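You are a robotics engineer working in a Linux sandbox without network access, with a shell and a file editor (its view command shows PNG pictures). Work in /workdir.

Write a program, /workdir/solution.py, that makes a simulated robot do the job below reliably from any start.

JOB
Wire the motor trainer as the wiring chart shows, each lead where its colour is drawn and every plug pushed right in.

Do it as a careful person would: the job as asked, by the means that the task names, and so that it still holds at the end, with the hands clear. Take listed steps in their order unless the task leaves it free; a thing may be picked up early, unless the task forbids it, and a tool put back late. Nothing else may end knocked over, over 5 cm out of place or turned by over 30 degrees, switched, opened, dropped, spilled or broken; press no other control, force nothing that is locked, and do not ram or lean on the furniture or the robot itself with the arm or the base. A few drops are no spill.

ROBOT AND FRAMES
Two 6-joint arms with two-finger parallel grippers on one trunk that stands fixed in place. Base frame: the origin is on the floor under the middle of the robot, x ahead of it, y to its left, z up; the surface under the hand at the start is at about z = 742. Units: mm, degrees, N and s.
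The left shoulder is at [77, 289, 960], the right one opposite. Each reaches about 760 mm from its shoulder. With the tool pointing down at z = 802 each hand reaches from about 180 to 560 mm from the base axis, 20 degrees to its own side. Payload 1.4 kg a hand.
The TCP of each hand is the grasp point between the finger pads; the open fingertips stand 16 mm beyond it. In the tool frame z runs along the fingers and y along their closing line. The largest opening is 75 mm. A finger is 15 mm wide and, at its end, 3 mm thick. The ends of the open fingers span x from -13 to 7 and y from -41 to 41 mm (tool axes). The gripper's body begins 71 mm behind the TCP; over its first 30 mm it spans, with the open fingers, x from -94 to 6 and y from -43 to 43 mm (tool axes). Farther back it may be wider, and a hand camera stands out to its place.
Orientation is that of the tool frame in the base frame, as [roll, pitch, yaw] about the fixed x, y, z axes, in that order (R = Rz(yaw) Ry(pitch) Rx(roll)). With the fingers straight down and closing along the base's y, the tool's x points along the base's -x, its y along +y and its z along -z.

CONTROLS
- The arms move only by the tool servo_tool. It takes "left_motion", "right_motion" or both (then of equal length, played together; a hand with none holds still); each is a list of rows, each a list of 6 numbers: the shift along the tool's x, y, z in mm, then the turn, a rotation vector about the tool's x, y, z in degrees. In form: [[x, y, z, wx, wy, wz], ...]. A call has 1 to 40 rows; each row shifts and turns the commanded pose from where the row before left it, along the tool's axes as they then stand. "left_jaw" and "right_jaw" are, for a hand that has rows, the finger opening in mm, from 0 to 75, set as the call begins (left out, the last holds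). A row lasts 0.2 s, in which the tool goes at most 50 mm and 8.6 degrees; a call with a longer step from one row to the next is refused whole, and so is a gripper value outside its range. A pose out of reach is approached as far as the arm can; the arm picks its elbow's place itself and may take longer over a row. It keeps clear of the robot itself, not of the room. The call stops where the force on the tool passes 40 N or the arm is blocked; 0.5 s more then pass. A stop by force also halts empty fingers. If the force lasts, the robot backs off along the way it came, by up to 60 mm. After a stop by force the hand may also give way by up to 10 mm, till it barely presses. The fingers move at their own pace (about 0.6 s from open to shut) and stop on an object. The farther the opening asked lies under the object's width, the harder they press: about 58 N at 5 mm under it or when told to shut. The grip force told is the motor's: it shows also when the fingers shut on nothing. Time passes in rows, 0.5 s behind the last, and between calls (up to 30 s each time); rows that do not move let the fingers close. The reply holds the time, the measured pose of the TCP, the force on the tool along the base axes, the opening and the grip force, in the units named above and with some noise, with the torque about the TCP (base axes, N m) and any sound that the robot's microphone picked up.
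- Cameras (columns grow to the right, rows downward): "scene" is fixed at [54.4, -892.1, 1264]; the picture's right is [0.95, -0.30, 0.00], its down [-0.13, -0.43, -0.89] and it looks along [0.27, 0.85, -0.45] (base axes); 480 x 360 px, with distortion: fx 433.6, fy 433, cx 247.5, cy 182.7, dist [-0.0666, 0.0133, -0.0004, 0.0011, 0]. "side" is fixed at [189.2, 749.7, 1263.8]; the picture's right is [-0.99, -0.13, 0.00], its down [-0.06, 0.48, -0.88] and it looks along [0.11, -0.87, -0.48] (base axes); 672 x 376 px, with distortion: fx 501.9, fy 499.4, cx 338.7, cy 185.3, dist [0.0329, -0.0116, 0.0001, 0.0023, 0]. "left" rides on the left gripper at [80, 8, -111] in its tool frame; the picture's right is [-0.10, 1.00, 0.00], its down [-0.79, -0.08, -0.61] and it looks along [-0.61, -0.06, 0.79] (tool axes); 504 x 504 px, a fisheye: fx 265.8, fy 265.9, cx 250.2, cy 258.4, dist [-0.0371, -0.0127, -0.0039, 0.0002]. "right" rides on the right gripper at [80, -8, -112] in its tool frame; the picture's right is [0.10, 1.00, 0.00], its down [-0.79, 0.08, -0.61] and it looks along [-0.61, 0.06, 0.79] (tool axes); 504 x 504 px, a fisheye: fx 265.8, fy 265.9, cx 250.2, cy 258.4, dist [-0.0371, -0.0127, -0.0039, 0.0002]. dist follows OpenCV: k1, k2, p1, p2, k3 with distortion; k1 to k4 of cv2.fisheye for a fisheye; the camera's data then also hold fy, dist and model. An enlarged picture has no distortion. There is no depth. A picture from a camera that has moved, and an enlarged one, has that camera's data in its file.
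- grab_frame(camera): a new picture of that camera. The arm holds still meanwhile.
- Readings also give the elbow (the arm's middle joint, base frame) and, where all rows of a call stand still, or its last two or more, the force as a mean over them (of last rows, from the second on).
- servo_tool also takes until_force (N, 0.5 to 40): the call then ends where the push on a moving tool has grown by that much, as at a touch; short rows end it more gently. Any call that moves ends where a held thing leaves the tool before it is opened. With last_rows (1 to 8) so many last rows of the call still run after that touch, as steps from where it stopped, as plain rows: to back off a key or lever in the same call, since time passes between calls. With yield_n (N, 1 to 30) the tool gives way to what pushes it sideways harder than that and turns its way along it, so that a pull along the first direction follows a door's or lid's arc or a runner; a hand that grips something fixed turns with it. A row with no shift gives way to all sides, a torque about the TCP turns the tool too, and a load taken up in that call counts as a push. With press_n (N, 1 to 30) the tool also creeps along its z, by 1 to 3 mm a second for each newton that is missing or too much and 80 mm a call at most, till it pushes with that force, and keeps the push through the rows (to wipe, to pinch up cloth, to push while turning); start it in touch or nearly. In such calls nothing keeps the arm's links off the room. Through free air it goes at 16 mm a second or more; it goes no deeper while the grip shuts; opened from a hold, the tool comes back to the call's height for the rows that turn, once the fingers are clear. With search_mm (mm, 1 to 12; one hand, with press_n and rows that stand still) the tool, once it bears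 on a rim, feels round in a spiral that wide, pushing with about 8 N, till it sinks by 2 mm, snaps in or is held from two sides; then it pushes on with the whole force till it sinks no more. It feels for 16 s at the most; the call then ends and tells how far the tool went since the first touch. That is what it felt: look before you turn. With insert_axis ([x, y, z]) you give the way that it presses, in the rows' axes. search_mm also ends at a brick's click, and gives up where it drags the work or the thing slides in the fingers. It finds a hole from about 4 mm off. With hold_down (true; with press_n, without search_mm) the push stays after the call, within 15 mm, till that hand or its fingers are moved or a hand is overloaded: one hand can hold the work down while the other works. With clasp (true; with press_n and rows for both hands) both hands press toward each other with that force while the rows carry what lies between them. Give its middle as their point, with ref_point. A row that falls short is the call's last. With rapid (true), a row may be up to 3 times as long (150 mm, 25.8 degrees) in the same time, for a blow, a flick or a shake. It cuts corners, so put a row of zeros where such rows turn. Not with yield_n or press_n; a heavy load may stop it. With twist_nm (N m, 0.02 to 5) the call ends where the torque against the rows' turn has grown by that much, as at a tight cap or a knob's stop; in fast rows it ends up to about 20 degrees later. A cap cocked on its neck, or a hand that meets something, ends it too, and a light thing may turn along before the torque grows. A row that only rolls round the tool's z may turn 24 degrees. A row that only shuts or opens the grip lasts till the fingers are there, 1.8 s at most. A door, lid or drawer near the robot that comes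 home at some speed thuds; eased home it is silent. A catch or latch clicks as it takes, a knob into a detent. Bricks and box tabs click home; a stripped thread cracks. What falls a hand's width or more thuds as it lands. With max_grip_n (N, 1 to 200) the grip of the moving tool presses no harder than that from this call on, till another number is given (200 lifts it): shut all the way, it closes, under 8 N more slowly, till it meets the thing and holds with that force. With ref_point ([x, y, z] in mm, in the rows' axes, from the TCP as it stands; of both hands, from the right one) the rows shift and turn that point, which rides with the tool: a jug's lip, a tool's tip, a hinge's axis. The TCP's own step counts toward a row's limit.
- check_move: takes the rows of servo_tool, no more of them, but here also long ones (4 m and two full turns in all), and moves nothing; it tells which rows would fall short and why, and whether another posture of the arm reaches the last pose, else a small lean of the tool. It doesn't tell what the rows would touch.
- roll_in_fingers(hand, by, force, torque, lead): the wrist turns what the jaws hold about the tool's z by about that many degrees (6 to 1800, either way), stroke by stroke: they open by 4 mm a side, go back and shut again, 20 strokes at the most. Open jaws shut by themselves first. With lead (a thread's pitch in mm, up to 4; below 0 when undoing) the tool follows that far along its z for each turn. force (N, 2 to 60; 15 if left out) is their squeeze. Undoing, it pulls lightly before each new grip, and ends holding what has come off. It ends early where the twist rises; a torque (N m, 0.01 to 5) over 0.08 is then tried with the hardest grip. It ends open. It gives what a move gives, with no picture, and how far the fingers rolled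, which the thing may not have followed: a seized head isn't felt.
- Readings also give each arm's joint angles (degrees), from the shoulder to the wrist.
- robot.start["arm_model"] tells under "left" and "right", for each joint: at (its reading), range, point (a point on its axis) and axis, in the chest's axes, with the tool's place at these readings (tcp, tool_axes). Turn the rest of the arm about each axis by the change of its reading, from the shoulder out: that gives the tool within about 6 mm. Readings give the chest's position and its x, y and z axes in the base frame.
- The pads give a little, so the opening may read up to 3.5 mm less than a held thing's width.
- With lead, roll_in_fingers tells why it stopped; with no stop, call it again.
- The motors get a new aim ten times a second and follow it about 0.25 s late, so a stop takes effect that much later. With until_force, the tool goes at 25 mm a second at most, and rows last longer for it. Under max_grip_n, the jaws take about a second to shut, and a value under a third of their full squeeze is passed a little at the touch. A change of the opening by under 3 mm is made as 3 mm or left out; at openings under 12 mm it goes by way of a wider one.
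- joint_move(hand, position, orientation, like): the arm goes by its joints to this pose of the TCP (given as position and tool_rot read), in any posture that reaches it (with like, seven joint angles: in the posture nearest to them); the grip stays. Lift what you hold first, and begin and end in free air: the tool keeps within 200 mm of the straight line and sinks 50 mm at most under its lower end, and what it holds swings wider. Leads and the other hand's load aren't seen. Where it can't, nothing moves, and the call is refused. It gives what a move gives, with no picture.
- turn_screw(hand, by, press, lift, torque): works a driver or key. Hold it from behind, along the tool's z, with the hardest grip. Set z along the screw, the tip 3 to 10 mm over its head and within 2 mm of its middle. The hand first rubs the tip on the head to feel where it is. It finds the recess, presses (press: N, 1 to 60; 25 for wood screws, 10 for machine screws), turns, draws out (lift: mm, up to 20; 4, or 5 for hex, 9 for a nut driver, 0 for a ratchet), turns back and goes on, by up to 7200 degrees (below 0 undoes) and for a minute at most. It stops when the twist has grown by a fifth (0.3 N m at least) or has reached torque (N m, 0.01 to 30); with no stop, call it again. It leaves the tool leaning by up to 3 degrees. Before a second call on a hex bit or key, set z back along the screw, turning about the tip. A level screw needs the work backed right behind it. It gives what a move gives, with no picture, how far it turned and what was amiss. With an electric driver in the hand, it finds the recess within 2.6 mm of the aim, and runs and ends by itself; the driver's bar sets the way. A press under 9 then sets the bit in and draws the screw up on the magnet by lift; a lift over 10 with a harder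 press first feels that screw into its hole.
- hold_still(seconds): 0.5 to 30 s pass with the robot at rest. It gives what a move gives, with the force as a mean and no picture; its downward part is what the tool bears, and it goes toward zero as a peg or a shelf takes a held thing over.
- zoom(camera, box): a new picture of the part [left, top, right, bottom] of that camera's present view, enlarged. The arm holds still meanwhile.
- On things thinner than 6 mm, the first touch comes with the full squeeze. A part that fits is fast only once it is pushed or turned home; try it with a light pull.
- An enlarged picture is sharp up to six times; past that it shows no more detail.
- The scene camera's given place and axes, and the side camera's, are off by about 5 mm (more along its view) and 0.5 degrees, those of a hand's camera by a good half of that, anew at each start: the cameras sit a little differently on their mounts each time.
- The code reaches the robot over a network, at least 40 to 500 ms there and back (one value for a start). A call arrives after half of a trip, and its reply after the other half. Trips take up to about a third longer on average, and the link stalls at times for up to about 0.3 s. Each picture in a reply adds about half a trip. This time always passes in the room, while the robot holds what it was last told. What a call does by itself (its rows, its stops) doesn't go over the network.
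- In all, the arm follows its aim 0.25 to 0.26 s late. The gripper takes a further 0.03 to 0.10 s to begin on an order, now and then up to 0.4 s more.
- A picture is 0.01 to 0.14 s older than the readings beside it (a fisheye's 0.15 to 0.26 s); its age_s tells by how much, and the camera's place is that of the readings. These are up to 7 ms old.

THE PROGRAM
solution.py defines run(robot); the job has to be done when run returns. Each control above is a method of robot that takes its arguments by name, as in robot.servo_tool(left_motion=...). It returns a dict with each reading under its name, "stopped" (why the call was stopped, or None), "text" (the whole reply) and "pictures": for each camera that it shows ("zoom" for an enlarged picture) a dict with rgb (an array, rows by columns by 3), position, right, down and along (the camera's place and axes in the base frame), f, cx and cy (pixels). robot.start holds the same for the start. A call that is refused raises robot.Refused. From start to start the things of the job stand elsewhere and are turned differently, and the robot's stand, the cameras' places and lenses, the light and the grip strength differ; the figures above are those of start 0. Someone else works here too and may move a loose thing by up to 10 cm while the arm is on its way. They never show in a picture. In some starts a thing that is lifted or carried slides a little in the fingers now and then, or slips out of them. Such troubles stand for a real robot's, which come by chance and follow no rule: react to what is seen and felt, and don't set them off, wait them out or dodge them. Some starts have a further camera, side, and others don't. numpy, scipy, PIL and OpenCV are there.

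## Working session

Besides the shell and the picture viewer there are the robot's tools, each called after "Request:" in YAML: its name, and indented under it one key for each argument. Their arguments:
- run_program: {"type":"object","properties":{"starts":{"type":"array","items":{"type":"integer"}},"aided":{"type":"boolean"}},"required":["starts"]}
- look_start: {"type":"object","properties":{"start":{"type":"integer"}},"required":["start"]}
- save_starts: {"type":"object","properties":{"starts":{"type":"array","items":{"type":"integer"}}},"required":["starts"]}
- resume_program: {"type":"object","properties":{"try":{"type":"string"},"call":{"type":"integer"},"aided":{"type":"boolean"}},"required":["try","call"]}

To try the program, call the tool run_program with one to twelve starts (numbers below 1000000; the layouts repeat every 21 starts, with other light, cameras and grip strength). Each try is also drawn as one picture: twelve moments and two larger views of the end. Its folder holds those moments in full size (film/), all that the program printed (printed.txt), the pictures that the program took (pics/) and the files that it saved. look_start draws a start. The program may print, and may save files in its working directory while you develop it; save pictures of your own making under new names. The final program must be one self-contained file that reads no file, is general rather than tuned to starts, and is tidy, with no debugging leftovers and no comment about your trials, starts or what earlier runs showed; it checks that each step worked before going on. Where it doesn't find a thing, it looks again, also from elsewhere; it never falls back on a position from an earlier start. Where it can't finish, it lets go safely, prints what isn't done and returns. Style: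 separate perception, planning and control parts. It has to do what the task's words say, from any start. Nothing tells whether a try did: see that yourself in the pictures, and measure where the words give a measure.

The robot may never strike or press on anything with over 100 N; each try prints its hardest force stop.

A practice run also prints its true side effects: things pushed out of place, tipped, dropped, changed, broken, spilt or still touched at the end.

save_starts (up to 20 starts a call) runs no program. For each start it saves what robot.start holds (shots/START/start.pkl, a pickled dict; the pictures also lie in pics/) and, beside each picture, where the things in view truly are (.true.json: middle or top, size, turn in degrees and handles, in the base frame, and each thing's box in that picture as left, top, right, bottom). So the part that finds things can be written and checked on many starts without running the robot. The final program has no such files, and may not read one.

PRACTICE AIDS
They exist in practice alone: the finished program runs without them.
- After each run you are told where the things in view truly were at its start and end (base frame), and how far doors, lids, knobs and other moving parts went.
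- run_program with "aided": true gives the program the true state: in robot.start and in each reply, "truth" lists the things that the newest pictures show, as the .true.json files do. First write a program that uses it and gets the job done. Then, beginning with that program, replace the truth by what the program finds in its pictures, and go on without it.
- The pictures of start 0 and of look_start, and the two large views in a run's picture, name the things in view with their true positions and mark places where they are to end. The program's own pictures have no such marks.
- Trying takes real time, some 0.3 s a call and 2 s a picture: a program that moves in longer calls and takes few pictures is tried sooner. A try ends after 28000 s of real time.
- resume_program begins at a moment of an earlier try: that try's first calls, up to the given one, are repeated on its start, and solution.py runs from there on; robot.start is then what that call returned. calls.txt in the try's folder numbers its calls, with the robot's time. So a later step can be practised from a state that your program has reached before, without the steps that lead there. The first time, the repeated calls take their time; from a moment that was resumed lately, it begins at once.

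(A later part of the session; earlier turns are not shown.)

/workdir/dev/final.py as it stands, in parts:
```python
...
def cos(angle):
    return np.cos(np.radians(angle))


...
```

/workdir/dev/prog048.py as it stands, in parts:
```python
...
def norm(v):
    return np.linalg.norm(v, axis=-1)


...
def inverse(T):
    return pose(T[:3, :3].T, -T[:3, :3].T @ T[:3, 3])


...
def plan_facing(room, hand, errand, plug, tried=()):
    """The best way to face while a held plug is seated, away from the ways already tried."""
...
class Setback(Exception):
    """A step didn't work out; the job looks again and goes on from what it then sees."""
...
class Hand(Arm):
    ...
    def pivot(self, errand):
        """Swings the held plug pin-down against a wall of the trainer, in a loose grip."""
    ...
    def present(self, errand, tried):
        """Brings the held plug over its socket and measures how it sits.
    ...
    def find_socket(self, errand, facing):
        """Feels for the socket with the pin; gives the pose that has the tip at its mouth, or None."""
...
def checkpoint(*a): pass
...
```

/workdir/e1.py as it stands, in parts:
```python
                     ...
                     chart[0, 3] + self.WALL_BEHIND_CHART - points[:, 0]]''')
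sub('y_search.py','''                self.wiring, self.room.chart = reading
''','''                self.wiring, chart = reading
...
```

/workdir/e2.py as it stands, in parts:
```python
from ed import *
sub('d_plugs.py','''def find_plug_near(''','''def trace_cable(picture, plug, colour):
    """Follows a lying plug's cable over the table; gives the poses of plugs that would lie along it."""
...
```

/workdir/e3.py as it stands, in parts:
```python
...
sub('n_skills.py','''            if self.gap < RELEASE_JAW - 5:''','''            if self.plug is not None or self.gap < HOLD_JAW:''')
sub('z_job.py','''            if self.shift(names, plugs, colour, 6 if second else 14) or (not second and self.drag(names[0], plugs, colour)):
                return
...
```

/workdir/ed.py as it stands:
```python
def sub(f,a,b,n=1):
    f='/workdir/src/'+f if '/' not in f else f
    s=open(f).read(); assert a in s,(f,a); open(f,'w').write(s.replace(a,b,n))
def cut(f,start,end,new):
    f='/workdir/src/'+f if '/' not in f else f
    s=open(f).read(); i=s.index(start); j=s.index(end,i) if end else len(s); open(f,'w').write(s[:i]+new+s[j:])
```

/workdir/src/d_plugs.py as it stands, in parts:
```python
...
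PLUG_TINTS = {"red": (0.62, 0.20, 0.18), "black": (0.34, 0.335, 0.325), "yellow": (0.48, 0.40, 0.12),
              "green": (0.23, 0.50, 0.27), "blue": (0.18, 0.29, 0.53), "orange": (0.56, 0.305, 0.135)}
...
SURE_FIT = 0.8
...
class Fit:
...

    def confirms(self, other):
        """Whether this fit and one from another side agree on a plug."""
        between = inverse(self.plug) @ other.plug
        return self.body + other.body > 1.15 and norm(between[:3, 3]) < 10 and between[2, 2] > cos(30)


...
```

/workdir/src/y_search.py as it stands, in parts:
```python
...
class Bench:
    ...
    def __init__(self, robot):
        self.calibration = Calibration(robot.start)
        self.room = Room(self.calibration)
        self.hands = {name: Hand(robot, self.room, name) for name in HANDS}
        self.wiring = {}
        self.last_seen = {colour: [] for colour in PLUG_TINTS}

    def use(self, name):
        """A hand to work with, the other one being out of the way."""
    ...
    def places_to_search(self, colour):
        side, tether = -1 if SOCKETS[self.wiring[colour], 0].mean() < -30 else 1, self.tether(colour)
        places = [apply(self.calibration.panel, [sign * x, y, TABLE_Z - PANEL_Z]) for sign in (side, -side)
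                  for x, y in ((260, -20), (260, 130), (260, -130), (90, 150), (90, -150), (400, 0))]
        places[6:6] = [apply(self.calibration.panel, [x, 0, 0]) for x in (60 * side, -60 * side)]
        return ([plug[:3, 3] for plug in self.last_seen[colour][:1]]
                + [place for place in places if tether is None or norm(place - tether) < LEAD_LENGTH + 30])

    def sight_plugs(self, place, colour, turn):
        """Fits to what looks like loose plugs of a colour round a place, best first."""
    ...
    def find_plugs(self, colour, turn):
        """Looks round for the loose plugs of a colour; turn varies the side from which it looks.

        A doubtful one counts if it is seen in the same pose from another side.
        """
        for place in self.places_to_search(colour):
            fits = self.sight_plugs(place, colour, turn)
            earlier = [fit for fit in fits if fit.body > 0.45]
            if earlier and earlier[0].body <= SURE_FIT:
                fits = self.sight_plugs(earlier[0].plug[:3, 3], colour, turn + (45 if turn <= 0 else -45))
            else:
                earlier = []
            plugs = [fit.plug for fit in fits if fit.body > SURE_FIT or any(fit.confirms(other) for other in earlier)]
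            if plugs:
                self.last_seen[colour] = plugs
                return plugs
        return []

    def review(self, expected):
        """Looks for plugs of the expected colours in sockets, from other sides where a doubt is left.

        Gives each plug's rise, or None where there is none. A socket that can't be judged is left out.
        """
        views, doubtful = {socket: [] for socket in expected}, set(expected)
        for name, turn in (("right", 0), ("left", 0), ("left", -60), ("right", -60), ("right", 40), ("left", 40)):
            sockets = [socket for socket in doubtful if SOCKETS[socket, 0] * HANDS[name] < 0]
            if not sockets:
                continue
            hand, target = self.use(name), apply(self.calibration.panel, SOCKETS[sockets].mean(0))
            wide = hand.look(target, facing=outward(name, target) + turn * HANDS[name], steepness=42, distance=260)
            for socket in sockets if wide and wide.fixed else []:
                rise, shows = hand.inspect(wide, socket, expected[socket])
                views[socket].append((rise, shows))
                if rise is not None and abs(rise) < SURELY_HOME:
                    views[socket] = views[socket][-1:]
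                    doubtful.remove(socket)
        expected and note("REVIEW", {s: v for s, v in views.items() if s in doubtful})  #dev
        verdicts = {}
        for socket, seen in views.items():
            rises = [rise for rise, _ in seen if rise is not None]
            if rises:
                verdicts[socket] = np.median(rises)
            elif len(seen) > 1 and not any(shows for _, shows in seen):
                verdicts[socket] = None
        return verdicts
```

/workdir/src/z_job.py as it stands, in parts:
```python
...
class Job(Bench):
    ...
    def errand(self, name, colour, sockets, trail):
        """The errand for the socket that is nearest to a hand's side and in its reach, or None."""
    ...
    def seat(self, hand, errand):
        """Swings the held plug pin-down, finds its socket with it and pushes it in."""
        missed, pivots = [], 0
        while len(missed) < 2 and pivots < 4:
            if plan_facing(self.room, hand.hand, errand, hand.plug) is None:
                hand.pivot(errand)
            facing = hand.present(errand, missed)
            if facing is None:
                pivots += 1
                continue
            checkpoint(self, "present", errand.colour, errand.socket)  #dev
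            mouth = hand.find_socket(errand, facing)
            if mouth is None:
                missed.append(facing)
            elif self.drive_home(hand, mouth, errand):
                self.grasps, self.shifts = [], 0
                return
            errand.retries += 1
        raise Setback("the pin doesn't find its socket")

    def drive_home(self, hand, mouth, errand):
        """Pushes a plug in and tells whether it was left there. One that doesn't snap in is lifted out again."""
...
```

```bash
cd /workdir && ./lg 048_start169 572 1376 | grep -E "fits green \[\(|scan green \[\(|TOW|SEATED green|CAUGHT|lag 1[5-9]|lag [2-9][0-9]" | grep -v push | cut -c1-140 | awk '{printf "%s | ", $0} NR%2==0{print ""}'; echo; ./lg 048_start187 695 712 | grep -E "lag|CAUGHT|SEATED" | cut -c1-100;  ./lg 048_start199 281 315 | grep -E "fits|scan black" | cut -c1-150 | tr '\n' '|'; ./hp 4 440 048_start199:283 048_start199:296 048_start199:301 048_start187:699
```

```text
 580 scan green [(0.72, ([581., -153.]), 165)] |  586 scan green [(0.93, ([278., -210.]), 68)] | 
 587 fits green [(([276., -207., 806.]), 62, 26, 0.43)] |  590 scan green [(0.74, ([523., -43.]), 142)] | 
 598 scan green [(0.98, ([594., -118.]), -53)] |  624 TOW [290. 60. 330.] [344.3 -381.5 1122. ] | 
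 647 SEATED green 9 snap True rise 1.01 True [] |  669 scan green [(1.05, ([265., -206.]), 82)] | 
 670 fits green [(([266., -206., 796.]), 82, -3, 0.45)] |  672 scan green [(1.01, ([267., -203.]), 82)] | 
 673 fits green [(([267., -204., 797.]), 81, -5, 0.56)] |  684 scan green [(1.01, ([603., -106.]), -45)] | 
 711 TOW [290. 60. 330.] [344.6 -381.2 1122. ] |  734 SEATED green 9 snap True rise None True [] | 
 756 scan green [(0.98, ([272., -208.]), 82), (0.52, ([528., -123.]), -150)] |  757 fits green [(([272., -206., 807.]), 86, 25, 0.43)] | 
 760 scan green [(0.95, ([273., -212.]), 82), (0.59, ([272., -230.]), -83)] |  761 fits green [(([272., -212., 798.]), 79, 2, 0.33)] | 
 769 scan green [(0.79, ([567., -209.]), 142), (0.76, ([573., -14.]), -173)] |  795 TOW [290. 60. 330.] [344.5 -381.2 1122. ] | 
 818 SEATED green 9 snap True rise 0.21 True [] |  834 scan green [(0.75, ([581., -152.]), 165)] | 
 840 scan green [(1.04, ([274., -205.]), 75)] |  841 fits green [(([273., -199., 805.]), 66, 27, 0.5)] | 
 843 scan green [(1.01, ([275., -201.]), 75)] |  844 fits green [(([276., -200., 796.]), 76, -4, 0.62)] | 
 847 scan green [(0.73, ([523., -43.]), 142)] |  855 scan green [(1.03, ([596., -118.]), -53)] | 
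 881 TOW [290. 60. 330.] [344.4 -381.4 1122. ] |  904 SEATED green 9 snap True rise None True [] | 
1148 scan green [(0.86, ([278., -197.]), 60)] | 1149 fits green [(([277., -198., 797.]), 43, 2, 0.29)] | 
1160 scan green [(0.99, ([603., -107.]), -45)] | 1186 TOW [290. 30. 330.] [314.8 -376.6 1122. ] | 
1209 SEATED green 9 snap True rise 0.32 True [] | 1227 scan green [(0.57, ([357., -246.]), -173)] | 
1231 scan green [(0.82, ([338., -240.]), 180), (0.8, ([533., -120.]), -158)] | 1232 fits green [(([342., -239., 797.]), 180, -2, 0.19)] | 
1243 scan green [(0.85, ([569., -210.]), 142), (0.84, ([574., -14.]), -173), (0.53, ([605., -197.]), -135)] | 1269 TOW [260. 30. 330.] [319.5 -346.9 1122. ] | 
1292 SEATED green 9 snap True rise -0.03 True [] | 1302 scan green [(1.17, ([308., -264.]), -173)] | 
1303 fits green [(([306., -265., 751.]), -177, -4, 0.82)] | 1342 SEATED green 3 snap True rise 0.0 True [] | 
1345 lag 19.88 888.01 | 1345 CAUGHT 90 | 

 700 SEATED orange 7 snap True rise 0.24 True []
 704 lag 21.81 900.46
 704 CAUGHT 45
 283 scan black [(0.66, ([188., 1.]), -8)]| 283 fits black []| 285 scan black []| 285 fits black []| 287 scan black [(0.79, ([458., 135.]), -75), (0.61, ([571., 211.]), -83)]| 289 fits black [(([449., 141., 767.]), -66, 48, 0.54), (([561., 215., 762.]), 65, 35, 0.27)]| 291 scan black []| 291 fits black []| 293 scan black []| 293 fits black []| 295 scan black []| 295 fits black []| 297 scan black []| 297 fits black []| 299 scan black []| 299 fits black []| 301 scan black [(0.72, ([196., -24.]), -8), (0.72, ([196., -24.]), -8), (0.66, ([189., -120.]), 60), (0.66, ([189., -120.]), 60)]| 301 fits black []| 304 scan black [(0.62, ([206., -37.]), 105)]| 304 fits black []| 306 scan black [(0.61, ([379., -431.]), 75)]| 306 fits black []| 308 scan black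 [(0.69, ([584., -210.]), 75), (0.63, ([440., -428.]), 75), (0.53, ([476., -418.]), 150), (0.52, ([549., -145.]), 15)]| 308 fits black []| 310 scan black [(0.62, ([386., -420.]), 30), (0.57, ([191., -328.]), -15)]| 310 fits black []| 312 scan black []| 312 fits black []| 314 scan black []| 314 fits black []|
```

View /workdir/v/a.png

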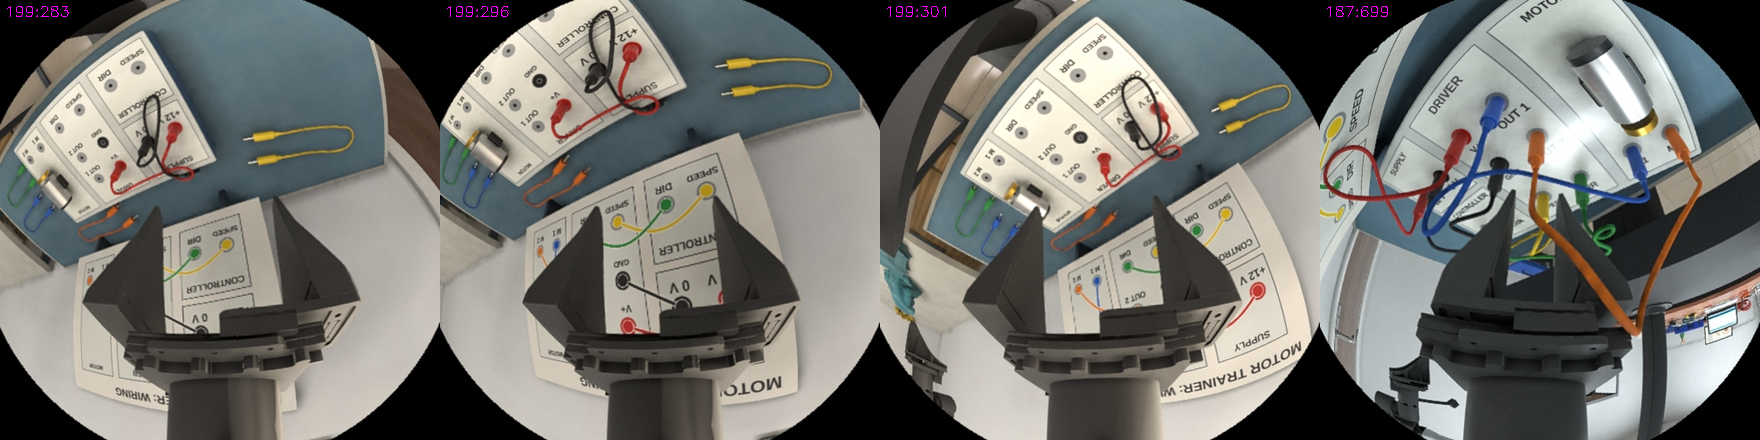

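```bash
cd /workdir && cat > /tmp/e5.py <<'E'
from ed import *
sub('d_plugs.py','''    def confirms(self, other):
        """Whether this fit and one from another side agree on a plug."""
        between = inverse(self.plug) @ other.plug
        return self.body + other.body > 1.15 and norm(between[:3, 3]) < 10 and between[2, 2] > cos(30)
''','''    def confirms(self, other, least):
        """Whether this fit and one from another side agree on a plug, and show at least a share of it."""
        between = inverse(self.plug) @ other.plug
        return self.body + other.body > 2 * least and norm(between[:3, 3]) < 10 and between[2, 2] > cos(30)
''')
cut('y_search.py','        A doubtful one counts if','    def review','''        A doubtful one counts if it is seen in the same pose from another side. After each search
        in vain less of it has to show, as its own cable may lie across it.
        """
        least = max(0.38, 0.58 - 0.1 * self.vain_searches[colour])
        for place in self.places_to_search(colour):
            fits = self.sight_plugs(place, colour, turn)
            earlier = [fit for fit in fits if fit.body > least - 0.13]
            if earlier and earlier[0].body <= SURE_FIT:
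                fits = self.sight_plugs(earlier[0].plug[:3, 3], colour, turn + (45 if turn <= 0 else -45))
            else:
                earlier = []
            plugs = [fit.plug for fit in fits
                     if fit.body > SURE_FIT or any(fit.confirms(other, least) for other in earlier)]
            if plugs:
                self.last_seen[colour] = plugs
                return plugs
        self.vain_searches[colour] += 1
        return []

''')
sub('y_search.py','''for colour in PLUG_TINTS}
''','''for colour in PLUG_TINTS}
        self.vain_searches = dict.fromkeys(PLUG_TINTS, 0)
''')
cut('z_job.py','        missed, pivots = [], 0','        raise Setback("the pin doesn','''        tried, misses, pivots = [], 0, 0
        while misses < 2 and pivots < 4:
            if plan_facing(self.room, hand.hand, errand, hand.plug) is None:
                hand.pivot(errand)
            facing = hand.present(errand, tried)
            if facing is None:
                pivots += 1
                continue
            checkpoint(self, "present", errand.colour, errand.socket)  #dev
            mouth = hand.find_socket(errand, facing)
            if mouth is not None and self.drive_home(hand, mouth, errand):
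                self.grasps, self.shifts = [], 0
                return
            if mouth is None or errand.retries:
                tried.append(facing)
            misses += mouth is None
            errand.retries += 1
''')
E
PYTHONPATH=/workdir python3 /tmp/e5.py && python3 build.py && grep -n "len(l)" dev/lint.py; awk 'length>115 && !/#dev/ {print FILENAME":"FNR": "$0}' src/*.py
```

```text
15:print('long',[i+1 for i,l in enumerate(src.splitlines()) if len(l)>115], 'lines',src.count('\n'))
src/d_plugs.py:151:     """A plug's fitted pose, the shares of its body's and its pin's outline that were found, and how unlikely it is."""
src/d_plugs.py:320:     plug = max((shifted(held_plug(swing, slide), [0, y, 0]) for slide in np.arange(-17, 11, 1.5) for y in (-1, 0, 1)),
src/d_plugs.py:367:     fit = min((fit_plug([picture], start, colour, [0.2, 0.2, 3, 1, 1], reaches=(1.5, 0.8, 0.5)) for start in (home, plug)),
src/i_plans.py:58:     return cheapest(options, lambda T: over_cables(T) and room.reaches(hand, T, 6) and room.clearance(hand, T, 75) > 22)
src/i_plans.py:173:                for swing in range(12, 41, 4) for cost, facing in seating_options(room, hand, errand, held_plug(swing))
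src/i_plans.py:274:     for (cost, place), turn, tilt in itertools.product(open_places(room, hand, others), range(-90, 91, 30), (0, 20, 40)):
src/i_plans.py:275:         way = [hand_pose(np.r_[(place + share * (socket - place))[:2], TABLE_Z + height], outward(hand, place) + turn, tilt)
src/n_skills.py:79:             self.go(grasp.hover @ pose(np.eye(3), aside)) if any(aside) else self.travel(grasp.hover, jaw=grasp.jaw)
src/n_skills.py:195:             commands += [self.pressing(goal, force, rocking * heading(a)) for a in range(0, 361, 40)] + commands[-1:]
src/n_skills.py:246:                 if swing_of(plug) > SEATING_SWINGS[0] and can_seat(self.room, self.hand, errand.socket, facing, plug):
src/n_skills.py:295:             self.plug = inverse(tool) @ shifted(tool @ self.plug, np.clip(0.6 * too_low, -1.5, 1.5) * sight / sight[2])
src/n_skills.py:325:         self.travel(shifted(seating_pose(self.room, errand.socket, facing, plug), (rise + 32) * UP), jaw=RELEASE_JAW)
src/y_search.py:57:                 hand.go(viewpoint(self.calibration, hand.hand, np.array([x, y * side, PANEL_Z]), -25 * side, 42, 340))
src/z_job.py:217:             if len(sockets) == len(self.open_sockets(colour)) == 1 and (isinstance(trouble, OutOfReach) or failures > 1):
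```

```bash
cd /workdir && cat build.py; cat src/a_geometry.py; sed -n '52,168p' src/b_panel.py | grep -v '#dev'
```

```text
import glob,sys,re
src=''.join(open(f).read() for f in sorted(glob.glob('/workdir/src/[a-z]_*.py')))
open('/workdir/dev/prog.py','w').write(src+'\n\ndef note(*a): pass\ndef show(*a,**k): pass\ndef checkpoint(*a): pass\ndef dump(*a): pass\ndef context(**k): pass\ndef setback(*a): pass\ndef true_rise(*a): pass\n')
final=''.join(l for l in src.splitlines(True) if not l.rstrip().endswith('#dev'))
open('/workdir/dev/final.py','w').write(final)
"""Wires the motor trainer as its chart shows.

Each plug is pinched near its rear end, swung pin-down in a light grip against a wall of the
trainer, lined up over its socket by the hand's camera and pushed in until it snaps home.

Units are mm, degrees and N. Poses are 4 x 4 matrices. The panel frame lies in the middle of
the trainer's top: x to the right, y away from the robot, z up.
"""
import contextlib
import copy
import functools
import itertools
from dataclasses import dataclass

import cv2
import numpy as np
from scipy.optimize import least_squares, linear_sum_assignment
from scipy.spatial.transform import Rotation

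# ---------------------------------------------------------------------------------------------
# Dimensions of the things
# ---------------------------------------------------------------------------------------------

TABLE_Z = 742.0
PANEL_Z = 792.0
PANEL_HALF = np.array([145.0, 99.0])
SOCKET_NAMES = ["+12 V", "0 V", "controller SPEED", "controller DIR", "V+", "OUT 1",
                "GND", "OUT 2", "driver SPEED", "driver DIR", "M 1", "M 2"]
SOCKETS = np.array([[-119, 34, 0], [-79, 34, 0], [-119, -58, 0], [-79, -58, 0],
                    [-23, 46, 0], [23, 46, 0], [-23, 2, 0], [23, 2, 0],
                    [-23, -58, 0], [23, -58, 0], [79, -58, 0], [119, -58, 0]], float)
SOCKET_RADIUS = 9.0
PRINTED_FRAMES = np.array([[-138.82, -59.16, 1.18, 90.82], [-138.82, -59.16, -91.78, -6.19],
                           [-45.82, 47.82, -90.78, 90.82], [60.19, 137.82, -90.78, 90.82]])

LEAD_LENGTH = 360.0  # between the plugs' middles, at the most
PIN_LENGTH = 16.0
PLUG_RADIUS = 6.0

UP = np.array([0.0, 0.0, 1.0])


# ---------------------------------------------------------------------------------------------
# Geometry
# ---------------------------------------------------------------------------------------------

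def norm(v):
    return np.linalg.norm(v, axis=-1)


def unit(v):
    v = np.asarray(v, float)
    return v / (norm(v)[..., None] + 1e-12)


def sin(angle):
    return np.sin(np.radians(angle))


def cos(angle):
    return np.cos(np.radians(angle))


def atan2(y, x):
    return np.degrees(np.arctan2(y, x))


def wrap(angle):
    return (angle + 180) % 360 - 180


def azimuth(v):
    return atan2(v[1], v[0])


def heading(angle):
    return np.array([cos(angle), sin(angle), 0.0])


def rot_x(angle):
    c, s = cos(angle), sin(angle)
    return np.array([[1, 0, 0], [0, c, -s], [0, s, c]])


def rot_y(angle):
    c, s = cos(angle), sin(angle)
    return np.array([[c, 0, s], [0, 1, 0], [-s, 0, c]])


def rot_z(angle):
    c, s = cos(angle), sin(angle)
    return np.array([[c, -s, 0], [s, c, 0], [0, 0, 1]])


def rot(vector):
    return cv2.Rodrigues(np.radians(np.asarray(vector, float)))[0]


def rot_vector(R):
    return Rotation.from_matrix(R).as_rotvec(degrees=True)


def pose(R, p):
    T = np.eye(4)
    T[:3, :3], T[:3, 3] = R, p
    return T


def inverse(T):
    return pose(T[:3, :3].T, -T[:3, :3].T @ T[:3, 3])


def apply(T, points):
    return np.asarray(points, float) @ T[:3, :3].T + T[:3, 3]


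def shifted(T, shift):
    return pose(T[:3, :3], T[:3, 3] + shift)


def step_pose(step):
    """The pose that a shift and a rotation vector stand for."""
    return pose(rot(step[3:6]), step[:3])


def pose_step(T):
    return np.r_[T[:3, 3], rot_vector(T[:3, :3])]


# ---------------------------------------------------------------------------------------------
# The arms' kinematics
# ---------------------------------------------------------------------------------------------

HANDS = {"left": 1, "right": -1}
UPPER_ARM, FOREARM, WRIST_LINK, ELBOW_OFFSET = 264.0, 252.2, 73.8, 13.77
WRIST_TO_TCP = np.array([44.0, 0.0, 166.4])
JOINT_MIN = np.array([-148.0, -88.0, 25.0, -88.0, 2.0, -118.0])
JOINT_MAX = np.array([173.0, 118.0, 175.0, 88.0, 178.0, 118.0])
JOINT_STIFFNESS = np.array([80.0, 80.0, 80.0, 10.0, 10.0, 10.0])  # N m / rad


def shoulder(hand):
    return np.array([60.0, 300.0 * HANDS[hand], 960.0])


def chain(hand, q):
    """The tool's pose, and a point on and the direction of each joint's axis."""
    s = HANDS[hand]
    R1 = rot_z(-s * q[0])
    p2 = shoulder(hand) + 20 * R1[:, 0]
    p3 = p2 + UPPER_ARM * (R1 @ rot_y(q[1]))[:, 2]
    p4 = p3 + FOREARM * (R1 @ rot_y(q[1] + q[2] - ELBOW_OFFSET))[:, 2]
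    R4 = R1 @ rot_y(q[1] + q[2] + q[3])
    p5 = p4 + WRIST_LINK * R4[:, 2]
    R5 = R4 @ rot_x(-s * (q[4] - 90))
    R6 = R5 @ rot_z(-s * q[5])
    points = np.array([shoulder(hand), p2, p3, p4, p5, p5])
    axes = np.array([-s * UP, R1[:, 1], R1[:, 1], R1[:, 1], -s * R4[:, 0], -s * R5[:, 2]])
    return pose(R6, p5 + R6 @ WRIST_TO_TCP), points, axes


def forward(hand, q):
    return chain(hand, q)[0]


def joints_for(hand, T):
    """Joint angles for a pose of the tool; out of reach, those of the stretched arm."""
    s, R = HANDS[hand], T[:3, :3]
    wrist = T[:3, 3] - R @ WRIST_TO_TCP - shoulder(hand)
    swing = azimuth(wrist)
    M = rot_z(-swing) @ R
    pitch = atan2(M[0, 2], M[2, 2]) % 360
    lean = np.degrees(np.arcsin(np.clip(-M[1, 2], -1, 1)))
    roll = azimuth((rot_y(pitch) @ rot_x(lean)).T @ M[:, 0])
    r = norm(wrist[:2]) - 20 - WRIST_LINK * sin(pitch)
    z = wrist[2] - WRIST_LINK * cos(pitch)
    c = (r * r + z * z - UPPER_ARM ** 2 - FOREARM ** 2) / (2 * UPPER_ARM * FOREARM)
    elbow = np.degrees(np.arccos(np.clip(c, -1, 1)))
    lift = atan2(r, z) - atan2(FOREARM * sin(elbow), UPPER_ARM + FOREARM * cos(elbow))
    elbow += ELBOW_OFFSET
    return np.array([-s * swing, lift, elbow, pitch - lift - elbow, 90 - s * lean, -s * roll])


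def joint_margin(q):
    return min((q - JOINT_MIN).min(), (JOINT_MAX - q).min())


def in_range(hand, T, margin=0.0):
    """A pose as it is, or what becomes of it where the joints' ranges end."""
    q = joints_for(hand, T)
    if joint_margin(q) >= margin:
        return T
    q += max(0.0, JOINT_MIN[2] + margin - q[2]) * np.array([0, -0.5, 1, -0.5, 0, 0])
    return forward(hand, np.clip(q, JOINT_MIN + margin, JOINT_MAX - margin))


def eased(hand, T):
    """A pose at the same place, turned as far as the joints' ranges demand."""
    for _ in range(6):
        T = pose(in_range(hand, T, 8)[:3, :3], T[:3, 3])
    return T


def joint_give(hand, q, point, force, moment=(0, 0, 0)):
    """How far the soft joints have to be commanded ahead to exert a force at a point, and a moment."""
    T, points, axes = chain(hand, q)
    torque = np.cross(axes, apply(T, point) - points) @ force / 1000 + axes @ moment
    return np.degrees(torque / JOINT_STIFFNESS)


def hand_pose(place, facing, tilt=0.0, roll=0.0, point=(0, 0, 0)):
    """The pose that brings a point of the tool to a place.

    The hand faces the way that its camera looks, and tilt leans the fingers that way.
    """
    R = rot_z(facing) @ rot_y(180 - tilt) @ rot_x(roll)
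    return pose(R, place - R @ np.asarray(point, float))


def read_pose(reply, hand):
    R = Rotation.from_euler("xyz", reply[hand + "_tool_rot"], degrees=True).as_matrix()
    return pose(R, reply[hand + "_position"])
        return self.rgb[..., 1:].mean(-1)


def sample(image, pixels):
    """The image's values at an array of pixels; NaN outside it."""
    pixels = np.asarray(pixels, np.float32)
    grid = pixels if pixels.ndim == 3 else pixels.reshape(1, -1, 2)
    values = cv2.remap(image, grid, None, cv2.INTER_LINEAR, borderValue=[np.nan] * 4)
    return values.reshape(pixels.shape[:-1] + image.shape[2:])


def plane_grid(half_x, half_y, step):
    x, y = np.meshgrid(np.arange(-half_x, half_x, step), np.arange(-half_y, half_y, step))
    return np.stack([x, y, np.zeros_like(x)], -1).astype(float)


def peak_offset(values, best):
    """Refines each row's best index by a parabola through its neighbours."""
    rows = np.arange(len(best))
    left, middle, right = (values[rows, best + k] for k in (-1, 0, 1))
    return np.clip(0.5 * (left - right) / (left - 2 * middle + right - 1e-9), -1, 1)


# ---------------------------------------------------------------------------------------------
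# Perception: the trainer's panel
# ---------------------------------------------------------------------------------------------

def clear_of_fingers(points):
    """Whether points, given in a hand camera's frame, are seen ahead of its fingertips."""
    return (points[..., 1] < -0.17 * points[..., 2]) & (points[..., 2] > 0)


def panel_marks():
    """Points along the socket rims and printed lines: places, normals, and which are lines."""
    marks = [(*(socket + SOCKET_RADIUS * heading(a)), *heading(a), 0)
             for socket in SOCKETS for a in range(0, 360, 18)]
    for x0, x1, y0, y1 in PRINTED_FRAMES:
        marks += [(x, y, 0, 1, 0, 0, 1) for x in (x0, x1) for y in np.arange(y0 + 4, y1 - 3, 4)]
        marks += [(x, y, 0, 0, 1, 0, 1) for y in (y0, y1) for x in np.arange(x0 + 4, x1 - 3, 4)]
    marks = np.array(marks)
    return marks[:, :3], marks[:, 3:6], marks[:, 6] > 0


MARK_PLACES, MARK_NORMALS, MARK_IS_LINE = panel_marks()


def find_dots(contrast, step, layout, radius, scales, turns):
    """Searches a flat map for a pattern of dots; gives each dot's place as (column, row)."""
    contrast = cv2.GaussianBlur(contrast, (0, 0), 2.0)
    half = np.int32(np.abs(layout).max(0) * max(scales) / step + 18)
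    best, found = -np.inf, None
    for scale, turn in itertools.product(scales, turns):
        dots = layout @ rot_z(turn)[:2, :2].T * scale / step + half
        template = np.zeros(2 * half[::-1], np.float32)
        for dot in dots:
            cv2.circle(template, tuple(np.int32(dot * 16)), int(radius / step * 16), 1, -1, 8, 4)
        template = cv2.GaussianBlur(template, (0, 0), 2.5)
        template -= cv2.GaussianBlur(template, (0, 0), 7)
        match = cv2.matchTemplate(contrast, template, cv2.TM_CCORR) / np.linalg.norm(template)
        _, score, _, corner = cv2.minMaxLoc(match)
        if score > best:
            best, found = score, dots + corner
    smooth = np.pad(cv2.GaussianBlur(contrast, (0, 0), 1.5), 4)
    for dot in found:
        column, row = np.clip(np.int32(dot.round()), 0, np.array(contrast.shape[::-1]) - 1)
        window = smooth[row:row + 9, column:column + 9]
        dot[:] = np.array(cv2.minMaxLoc(window)[3]) + (column - 4, row - 4)
    return found


def search_panel(picture, camera):
    """The camera's rough pose over the panel, from a guess that may be far off."""
    half, step = 330, 2.0
    grey = np.nan_to_num(sample(picture.grey, picture.project(plane_grid(half, half, step), camera)))
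    disc = cv2.getStructuringElement(cv2.MORPH_ELLIPSE, (15, 15))
    paper = cv2.morphologyEx(grey, cv2.MORPH_CLOSE, disc)
    contrast = np.clip((paper - grey) / (paper + 20), 0, 0.35)
    contrast *= np.clip(paper / np.percentile(paper, 97), 0, 1) ** 2
    dots = find_dots(contrast, step, SOCKETS[:, :2], SOCKET_RADIUS,
                     (0.88, 0.94, 1.0, 1.06, 1.12), range(-30, 31, 3)) * step - half
    seen = picture.project(np.c_[dots, np.zeros(len(dots))], camera)
    turn = azimuth(dots[11] - dots[2])
    camera = inverse(pose(rot_z(turn), [*dots.mean(0), 0] - rot_z(turn) @ SOCKETS.mean(0))) @ camera

    def misses(x):
        return np.r_[(picture.project(SOCKETS, camera @ step_pose(x)) - seen).ravel(), x[3:] / 5]

    return camera @ step_pose(least_squares(misses, np.zeros(6), loss="cauchy", f_scale=1.5).x)


def locate_marks(picture, camera, reach):
    """Looks across each mark for it; gives which were seen and the rays to them."""
    step, pad, wide = 0.2, 10, 7
    across = np.arange(-reach - pad * step, reach + pad * step + 0.01, step)
    along, grey = np.cross(UP, MARK_NORMALS), picture.grey
    lines = MARK_PLACES[:, None] + across[:, None] * MARK_NORMALS[:, None]
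    profile = np.mean([sample(grey, picture.project(lines + o * along[:, None], camera))
                       for o in (-0.5, 0, 0.5)], 0)
    seen = np.isfinite(profile).all(1) & (apply(inverse(camera), MARK_PLACES)[:, 2] > 20)
    profile = cv2.GaussianBlur(np.nan_to_num(profile), (9, 1), 1.5)

    def at(offset):
        return profile[:, pad + offset:offset - pad]

    is_line, rows = MARK_IS_LINE[:, None], np.arange(len(profile))
    ridge = np.minimum(at(-wide), at(wide)) - at(0)
    strength = np.where(is_line, ridge, at(2) - at(-2)) / (at(wide) + 20)
    last = strength.shape[1] - 2
    best = (np.minimum(strength, 0.25) + 0.01 * strength).argmax(1)
    seen &= (best > 0) & (best <= last) & (strength[rows, best] > 0.03)
    best = np.clip(best, 1, last)
    sharp = np.where(is_line, -at(0), at(2) - at(-2))
    for _ in range(2):
        best = np.clip(best + np.argmax([sharp[rows, best + k] for k in (-1, 0, 1)], 0) - 1, 1, last)
    offset = across[pad + best] + step * peak_offset(sharp, best)
    return seen, unit(apply(inverse(camera), MARK_PLACES + offset[:, None] * MARK_NORMALS))
```

```bash
cd /workdir && sed -n '/    def update/,$p' src/b_panel.py | grep -v '#dev'; sed -n '30,$p' src/c_chart.py | grep -v '#dev'; sed -n '1,34p' src/h_room.py | tail -30; sed -n '/^class Room/,/def distance/p' src/h_room.py | tail -22; sed -n '/^def plan_shift/,/^def plan_towing/p' src/i_plans.py
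```

```text
    def update(self, hand, picture, over_panel, spread):
        """Takes in a camera's pose over the panel, unless not even a moved trainer explains it."""
        read = picture.read @ inverse(self.read_mount[hand])
        mount = self.mount[hand]
        seen = over_panel @ inverse(mount)
        R = mount[:3, :3]
        carry = np.block([[R, np.radians(np.cross(mount[:3, 3], R.T).T)], [np.zeros((3, 3)), R]])
        noise = self.MODEL_NOISE + carry @ spread @ carry.T

        def miss(state):
            return pose_step(inverse(self._panel(state) @ seen) @ self._true(hand, read, state))

        def corrected(covariance):
            state = self.state
            for _ in range(3):
                now = miss(state)
                H = np.array([miss(state + d) - now for d in np.eye(len(state)) * 0.01]).T / 0.01
                surprise = -now - H @ (self.state - state)
                weight = np.linalg.inv(H @ covariance @ H.T + noise)
                gain = covariance @ H.T @ weight
                state = self.state + gain @ surprise
            return surprise @ weight @ surprise, state, covariance - gain @ H @ covariance

        doubt, state, covariance = corrected(self.covariance)
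        if doubt > 40:
            if_moved = corrected(self.covariance + np.diag(np.r_[np.zeros(len(state) - 3), self.PANEL_SHIFT] ** 2))
            if if_moved[0] < min(doubt / 4, 150):
                doubt, state, covariance = if_moved
                self.unmoved = inverse(self._panel(state)) @ self.bench
        if doubt < 150:
            self.state, self.covariance = state, covariance
        return doubt < 150
    return shifted(mount, fit.x) if norm(fit.x) < 15 and norm(fit.fun) < 2.5 else None


# ---------------------------------------------------------------------------------------------
# Perception: colours and the chart
# ---------------------------------------------------------------------------------------------

CHART_INKS = {"red": (0.81, 0.24, 0.23), "black": (0.23, 0.23, 0.24), "yellow": (0.97, 0.86, 0.22),
              "green": (0.26, 0.64, 0.33), "blue": (0.25, 0.43, 0.85), "orange": (0.97, 0.54, 0.22)}
CHART_SCALE = 1.27
CHART_TURN = rot_z(-90) @ rot_x(78)


def read_chart(picture, guess):
    """Gives each colour's two sockets and the chart's pose, or None if the reading is doubtful.

    The chart is drawn like the panel, with a coloured dot on each socket.
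    """
    half, step = np.array([360, 260]), 2.0
    flat = np.nan_to_num(sample(picture.rgb, picture.project(apply(guess, plane_grid(*half, step)))))
    paper = cv2.morphologyEx(flat, cv2.MORPH_CLOSE, cv2.getStructuringElement(cv2.MORPH_ELLIPSE, (21, 21)))
    ink = cv2.GaussianBlur(flat / (paper + 5), (0, 0), 1.2)
    lit = np.clip(paper.min(-1) / np.percentile(paper.min(-1), 90), 0, 1) ** 2
    dots = find_dots(np.clip(1 - ink.min(-1), 0, 0.5) * lit, step, SOCKETS[:, :2], 12,
                     np.arange(1.05, 1.7, 0.06), range(-12, 13, 4))
    inks = np.repeat(list(CHART_INKS.values()), 2, 0)
    unlike = norm(sample(ink, dots)[:, None] - inks)
    sockets, matches = linear_sum_assignment(np.nan_to_num(unlike, nan=9))
    seen = picture.project(apply(guess, np.c_[dots * step - half, np.zeros(len(dots))]))
    fit = least_squares(lambda x: np.r_[(picture.project(apply(guess @ step_pose(x), CHART_SCALE * SOCKETS))
                                         - seen).ravel(), x[3:] / 2], np.zeros(6))
    if not unlike[sockets, matches].max() < 0.3 or np.abs(fit.fun[:-3]).max() > 6:
        return None
    wiring = {colour: [int(s) for s in sockets[matches // 2 == i]] for i, colour in enumerate(CHART_INKS)}
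    return wiring, guess @ step_pose(fit.x)
# ---------------------------------------------------------------------------------------------

# Balls that fill the hand, in the tool frame: x, y, z, radius. A finger's y counts from its pad.
FINGER_BALLS = np.array([[x, r, 14 - back, r] for back, r in zip(range(0, 71, 10), np.linspace(2, 11.8, 8))
                         for x in np.linspace(7 - r, r - 5 - 1.1 * back, 2 + back // 14)])
BODY_BALLS = np.array([[x, y, z, r] for x, z, r in ((-85, -62, 10), (-84, -84, 10), (-4, -84, 10))
                       for y in (-33, 0, 33)]
                      + [[-44, -20, -92, 24], [-44, 20, -92, 24], [-44, 0, -130, 36],
                         [85, 0, -118, 22], [40, 0, -128, 15]], float)


def box_distance(points, low, high):
    beyond = np.maximum(np.asarray(low) - points, points - np.asarray(high))
    return norm(np.maximum(beyond, 0)) + np.minimum(beyond.max(-1), 0)


def blend(hand, start, goal, mm, degrees):
    """Poses along a straight leg, with the wrist's joints turning evenly."""
    q0, q1 = joints_for(hand, start), joints_for(hand, goal)
    shift = goal[:3, 3] - start[:3, 3]
    turn = max(np.abs(q1 - q0)[3:].max(), norm(rot_vector(start[:3, :3].T @ goal[:3, :3])))
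    count = int(max(1, np.ceil(norm(shift) / mm), np.ceil(turn / degrees)))
    while True:
        poses = [pose(forward(hand, q0 + share * (q1 - q0))[:3, :3], start[:3, 3] + share * shift)
                 for share in np.arange(1, count) / count] + [goal]
        if all(norm(rot_vector(a[:3, :3].T @ b[:3, :3])) < 8.4 for a, b in zip([start] + poses, poses)):
            return poses
        count += 1 + count // 4


    SHOULDER = ([0, 220, 825], [140, 380, 1030])
    MOTOR = ([78, -12, 0], [120, 72, 38])
    CHART = ([-216, -138, -100], [216, 165, 9])
    CHART_FEET = ([-150, -190, -100], [150, 0, 3])
    WALL_BEHIND_CHART = 37.0
    EDGE_BEFORE_CHART = 340.0

    def __init__(self, calibration):
        self.calibration = calibration
        self.plugged = {}
        self.chart = None  # its pose in the bench's frame

    def chart_pose(self):
        """As measured, or else about where a chart behind the trainer would stand."""
        if self.chart is not None:
            return self.calibration.bench @ self.chart
        return pose(CHART_TURN, self.calibration.panel[:3, 3] + [165, -20, 135])

    def socket(self, index):
        return apply(self.calibration.panel, SOCKETS[index])

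    def distance(self, points, may_touch=0.0, on_panel=False):
def plan_shift(room, hand, plug, tether, others, tried):
    """A grasp and a laying pose that take a plug from a tight spot out into the open."""
    grasp = cheapest([(grasp.cost, grasp) for grasp in grasps_of(plug, tried)],
                     lambda grasp: can_grasp(room, hand, grasp))
    options = []
    for cost, place in open_places(room, hand, others) if grasp else ():
        if norm(place - plug[:3, 3]) > 40 and (tether is None or norm(place - tether) < LEAD_REACH + 55):
            astray = azimuth(grasp.pose[:3, :3] @ held_plug(grasp.swing)[:3, 2]) - outward(hand, place)
            options += [(cost + abs(turn) / 90 + max(0, abs(wrap(astray + turn)) - 50) / 20,
                         laying_pose(rot_z(turn) @ grasp.pose[:3, :3], held_plug(grasp.swing), place))
                        for turn in range(-120, 121, 30)]
    T = cheapest(options, lambda T: room.clearance(hand, T, GRASP_JAW) > 6 and room.reaches(hand, T, 4))
    return None if T is None else (grasp, T)


def plan_cable_grasp(room, hand, stretches, tried):
    """A grasp square across one of some stretches of a lying cable."""
    return cheapest([(grasp.cost - min(room.elbow_room(stretch[:3, 3]), 110) / 30, grasp)
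                     for stretch in stretches for grasp in grasps_of(stretch, tried) if grasp.cost < 9],
                    lambda grasp: can_grasp(room, hand, grasp))


def plan_towing(room, hand, T, errand, others):
```

```bash
cd /workdir && sed -n '318,323p;365,370p' src/d_plugs.py; grep -nE '#|"""' src/d_plugs.py | grep -v '#dev' | grep -v '# ---' | cut -c1-150
```

```text
    """
    picture = pictures[-1]
    plug = max((shifted(held_plug(swing, slide), [0, y, 0]) for slide in np.arange(-17, 11, 1.5) for y in (-1, 0, 1)),
               key=lambda plug: outline_contrast(picture, alike, plug, out_of_fingers(picture, plug)))
    fit = fit_plug(pictures, plug, colour, [4, 1.5, 3, 3, 10], rear=out_of_fingers(picture, plug))
    front = pose(np.eye(3), [PLUG_RADIUS, 0, BODY_PROFILE[1, 0]])
    plug = max((shifted(home, rise * UP) for rise in np.arange(0, 14, 1.0)),
               key=lambda plug: outline_contrast(picture, alike, plug, -16))
    fit = min((fit_plug([picture], start, colour, [0.2, 0.2, 3, 1, 1], reaches=(1.5, 0.8, 0.5)) for start in (home, plug)),
              key=lambda fit: (fit.plug[2, 3] - home[2, 3]) / 100 - fit.body)
    rise = fit.plug[2, 3] - home[2, 3]
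    note("    rise", socket, colour, rise, fit.body, presence(picture, fit.plug, colour))  #dev
4:# Perception: plugs. A plug's frame lies in the middle of its body, with z toward the pin's tip.
8:BODY_PROFILE = np.array([(15, 5.6), (14.5, 6.08), (-14, 6.08), (-15, 5.05)])  # z, radius
12:# Shares of red, green and blue once the grey sockets are balanced to neutral.
19:    """The colours that a picture shows on the grey sockets."""
26:    """From 0 to 1, how much each pixel looks like a lead of that colour."""
50:    """For each direction of the pin, weights for maps of thick colour, colour and glint."""
68:    """Plugs that lie on the level of a point, best first, each with a score of up to about 1.
71:    """
102:    """Points along the outline of a turned shape, in the plug's frame, and their normals."""
115:    """Looks across a plug's expected outline, from its tip back to z = rear, for the true one."""
151:    """A plug's fitted pose, the shares of its body's and its pin's outline that were found, and how unlikely it is."""
158:        """Whether this fit and one from another side agree on a plug, and show at least a share of it."""
164:    """Fits a plug's outline to pictures.
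167:    """
192:    """How much more a plug's body looks like its colour just inside its outline than outside."""
206:    """How much of a plug's body shows its colour."""
212:    """How much more of the lead's colour shows where the pin should be than behind the plug."""
219:    """A plug on the table, with its rear end held up, that looks from an eye like one that lies flat."""
229:    """Fits a plug found on the table to a close picture, trying both ways round and several slopes."""
244:    """Follows a lying plug's cable over the table; gives the poses of plugs that would lie along it."""
260:    """A fit to a loose plug that lies near a known pose."""
270:PINCH = np.array([2.0, 0.0, 12.0])  # where a plug's axis passes between the pads, in the tool frame
275:    """A plug's pose in the tool frame: swung from the fingers' line toward the camera."""
285:    """How much farther out of the fingers than usual a held plug sits."""
290:    """For each pose of a held plug, how clearly its tip and the rim of its rear face show."""
308:    """The z from which on a held plug shows beyond the fingertips."""
314:    """A fit to a held plug, from a guess at its swing, and the support that its ends give it.
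318:    """
335:    """The pose of a plug in the hand and how sure it is, from 0 to 1, by pictures posed in the tool frame."""
344:SURELY_HOME, HOME_TOLERANCE = 1.0, 1.5  # a plug's rise, as one picture and as several measure it
348:    """A plug's pose in the panel frame, short of home by rise."""
353:    """How far from its place a socket's ring shows, beside the plug that stands in it."""
363:    """How far a plug stands out of its socket, in a picture posed in the panel frame, or None."""
```

```bash
cd /workdir; awk 'length>115 && !/#dev/ {print FILENAME":"FNR": "$0}' src/*.py; wc -l src/*.py
```

```text
src/d_plugs.py:151:     """A plug's fitted pose, the shares of its body's and its pin's outline that were found, and how unlikely it is."""
src/d_plugs.py:320:     plug = max((shifted(held_plug(swing, slide), [0, y, 0]) for slide in np.arange(-17, 11, 1.5) for y in (-1, 0, 1)),
src/d_plugs.py:367:     fit = min((fit_plug([picture], start, colour, [0.2, 0.2, 3, 1, 1], reaches=(1.5, 0.8, 0.5)) for start in (home, plug)),
src/i_plans.py:58:     return cheapest(options, lambda T: over_cables(T) and room.reaches(hand, T, 6) and room.clearance(hand, T, 75) > 22)
src/i_plans.py:173:                for swing in range(12, 41, 4) for cost, facing in seating_options(room, hand, errand, held_plug(swing))
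src/i_plans.py:274:     for (cost, place), turn, tilt in itertools.product(open_places(room, hand, others), range(-90, 91, 30), (0, 20, 40)):
src/i_plans.py:275:         way = [hand_pose(np.r_[(place + share * (socket - place))[:2], TABLE_Z + height], outward(hand, place) + turn, tilt)
src/n_skills.py:79:             self.go(grasp.hover @ pose(np.eye(3), aside)) if any(aside) else self.travel(grasp.hover, jaw=grasp.jaw)
src/n_skills.py:195:             commands += [self.pressing(goal, force, rocking * heading(a)) for a in range(0, 361, 40)] + commands[-1:]
src/n_skills.py:246:                 if swing_of(plug) > SEATING_SWINGS[0] and can_seat(self.room, self.hand, errand.socket, facing, plug):
src/n_skills.py:295:             self.plug = inverse(tool) @ shifted(tool @ self.plug, np.clip(0.6 * too_low, -1.5, 1.5) * sight / sight[2])
src/n_skills.py:325:         self.travel(shifted(seating_pose(self.room, errand.socket, facing, plug), (rise + 32) * UP), jaw=RELEASE_JAW)
src/y_search.py:57:                 hand.go(viewpoint(self.calibration, hand.hand, np.array([x, y * side, PANEL_Z]), -25 * side, 42, 340))
src/z_job.py:217:             if len(sockets) == len(self.open_sockets(colour)) == 1 and (isinstance(trouble, OutOfReach) or failures > 1):
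   222 src/a_geometry.py
   310 src/b_panel.py
    65 src/c_chart.py
   371 src/d_plugs.py
   148 src/h_room.py
   294 src/i_plans.py
   116 src/m_arm.py
   349 src/n_skills.py
   163 src/y_search.py
   251 src/z_job.py
  2289 total
```

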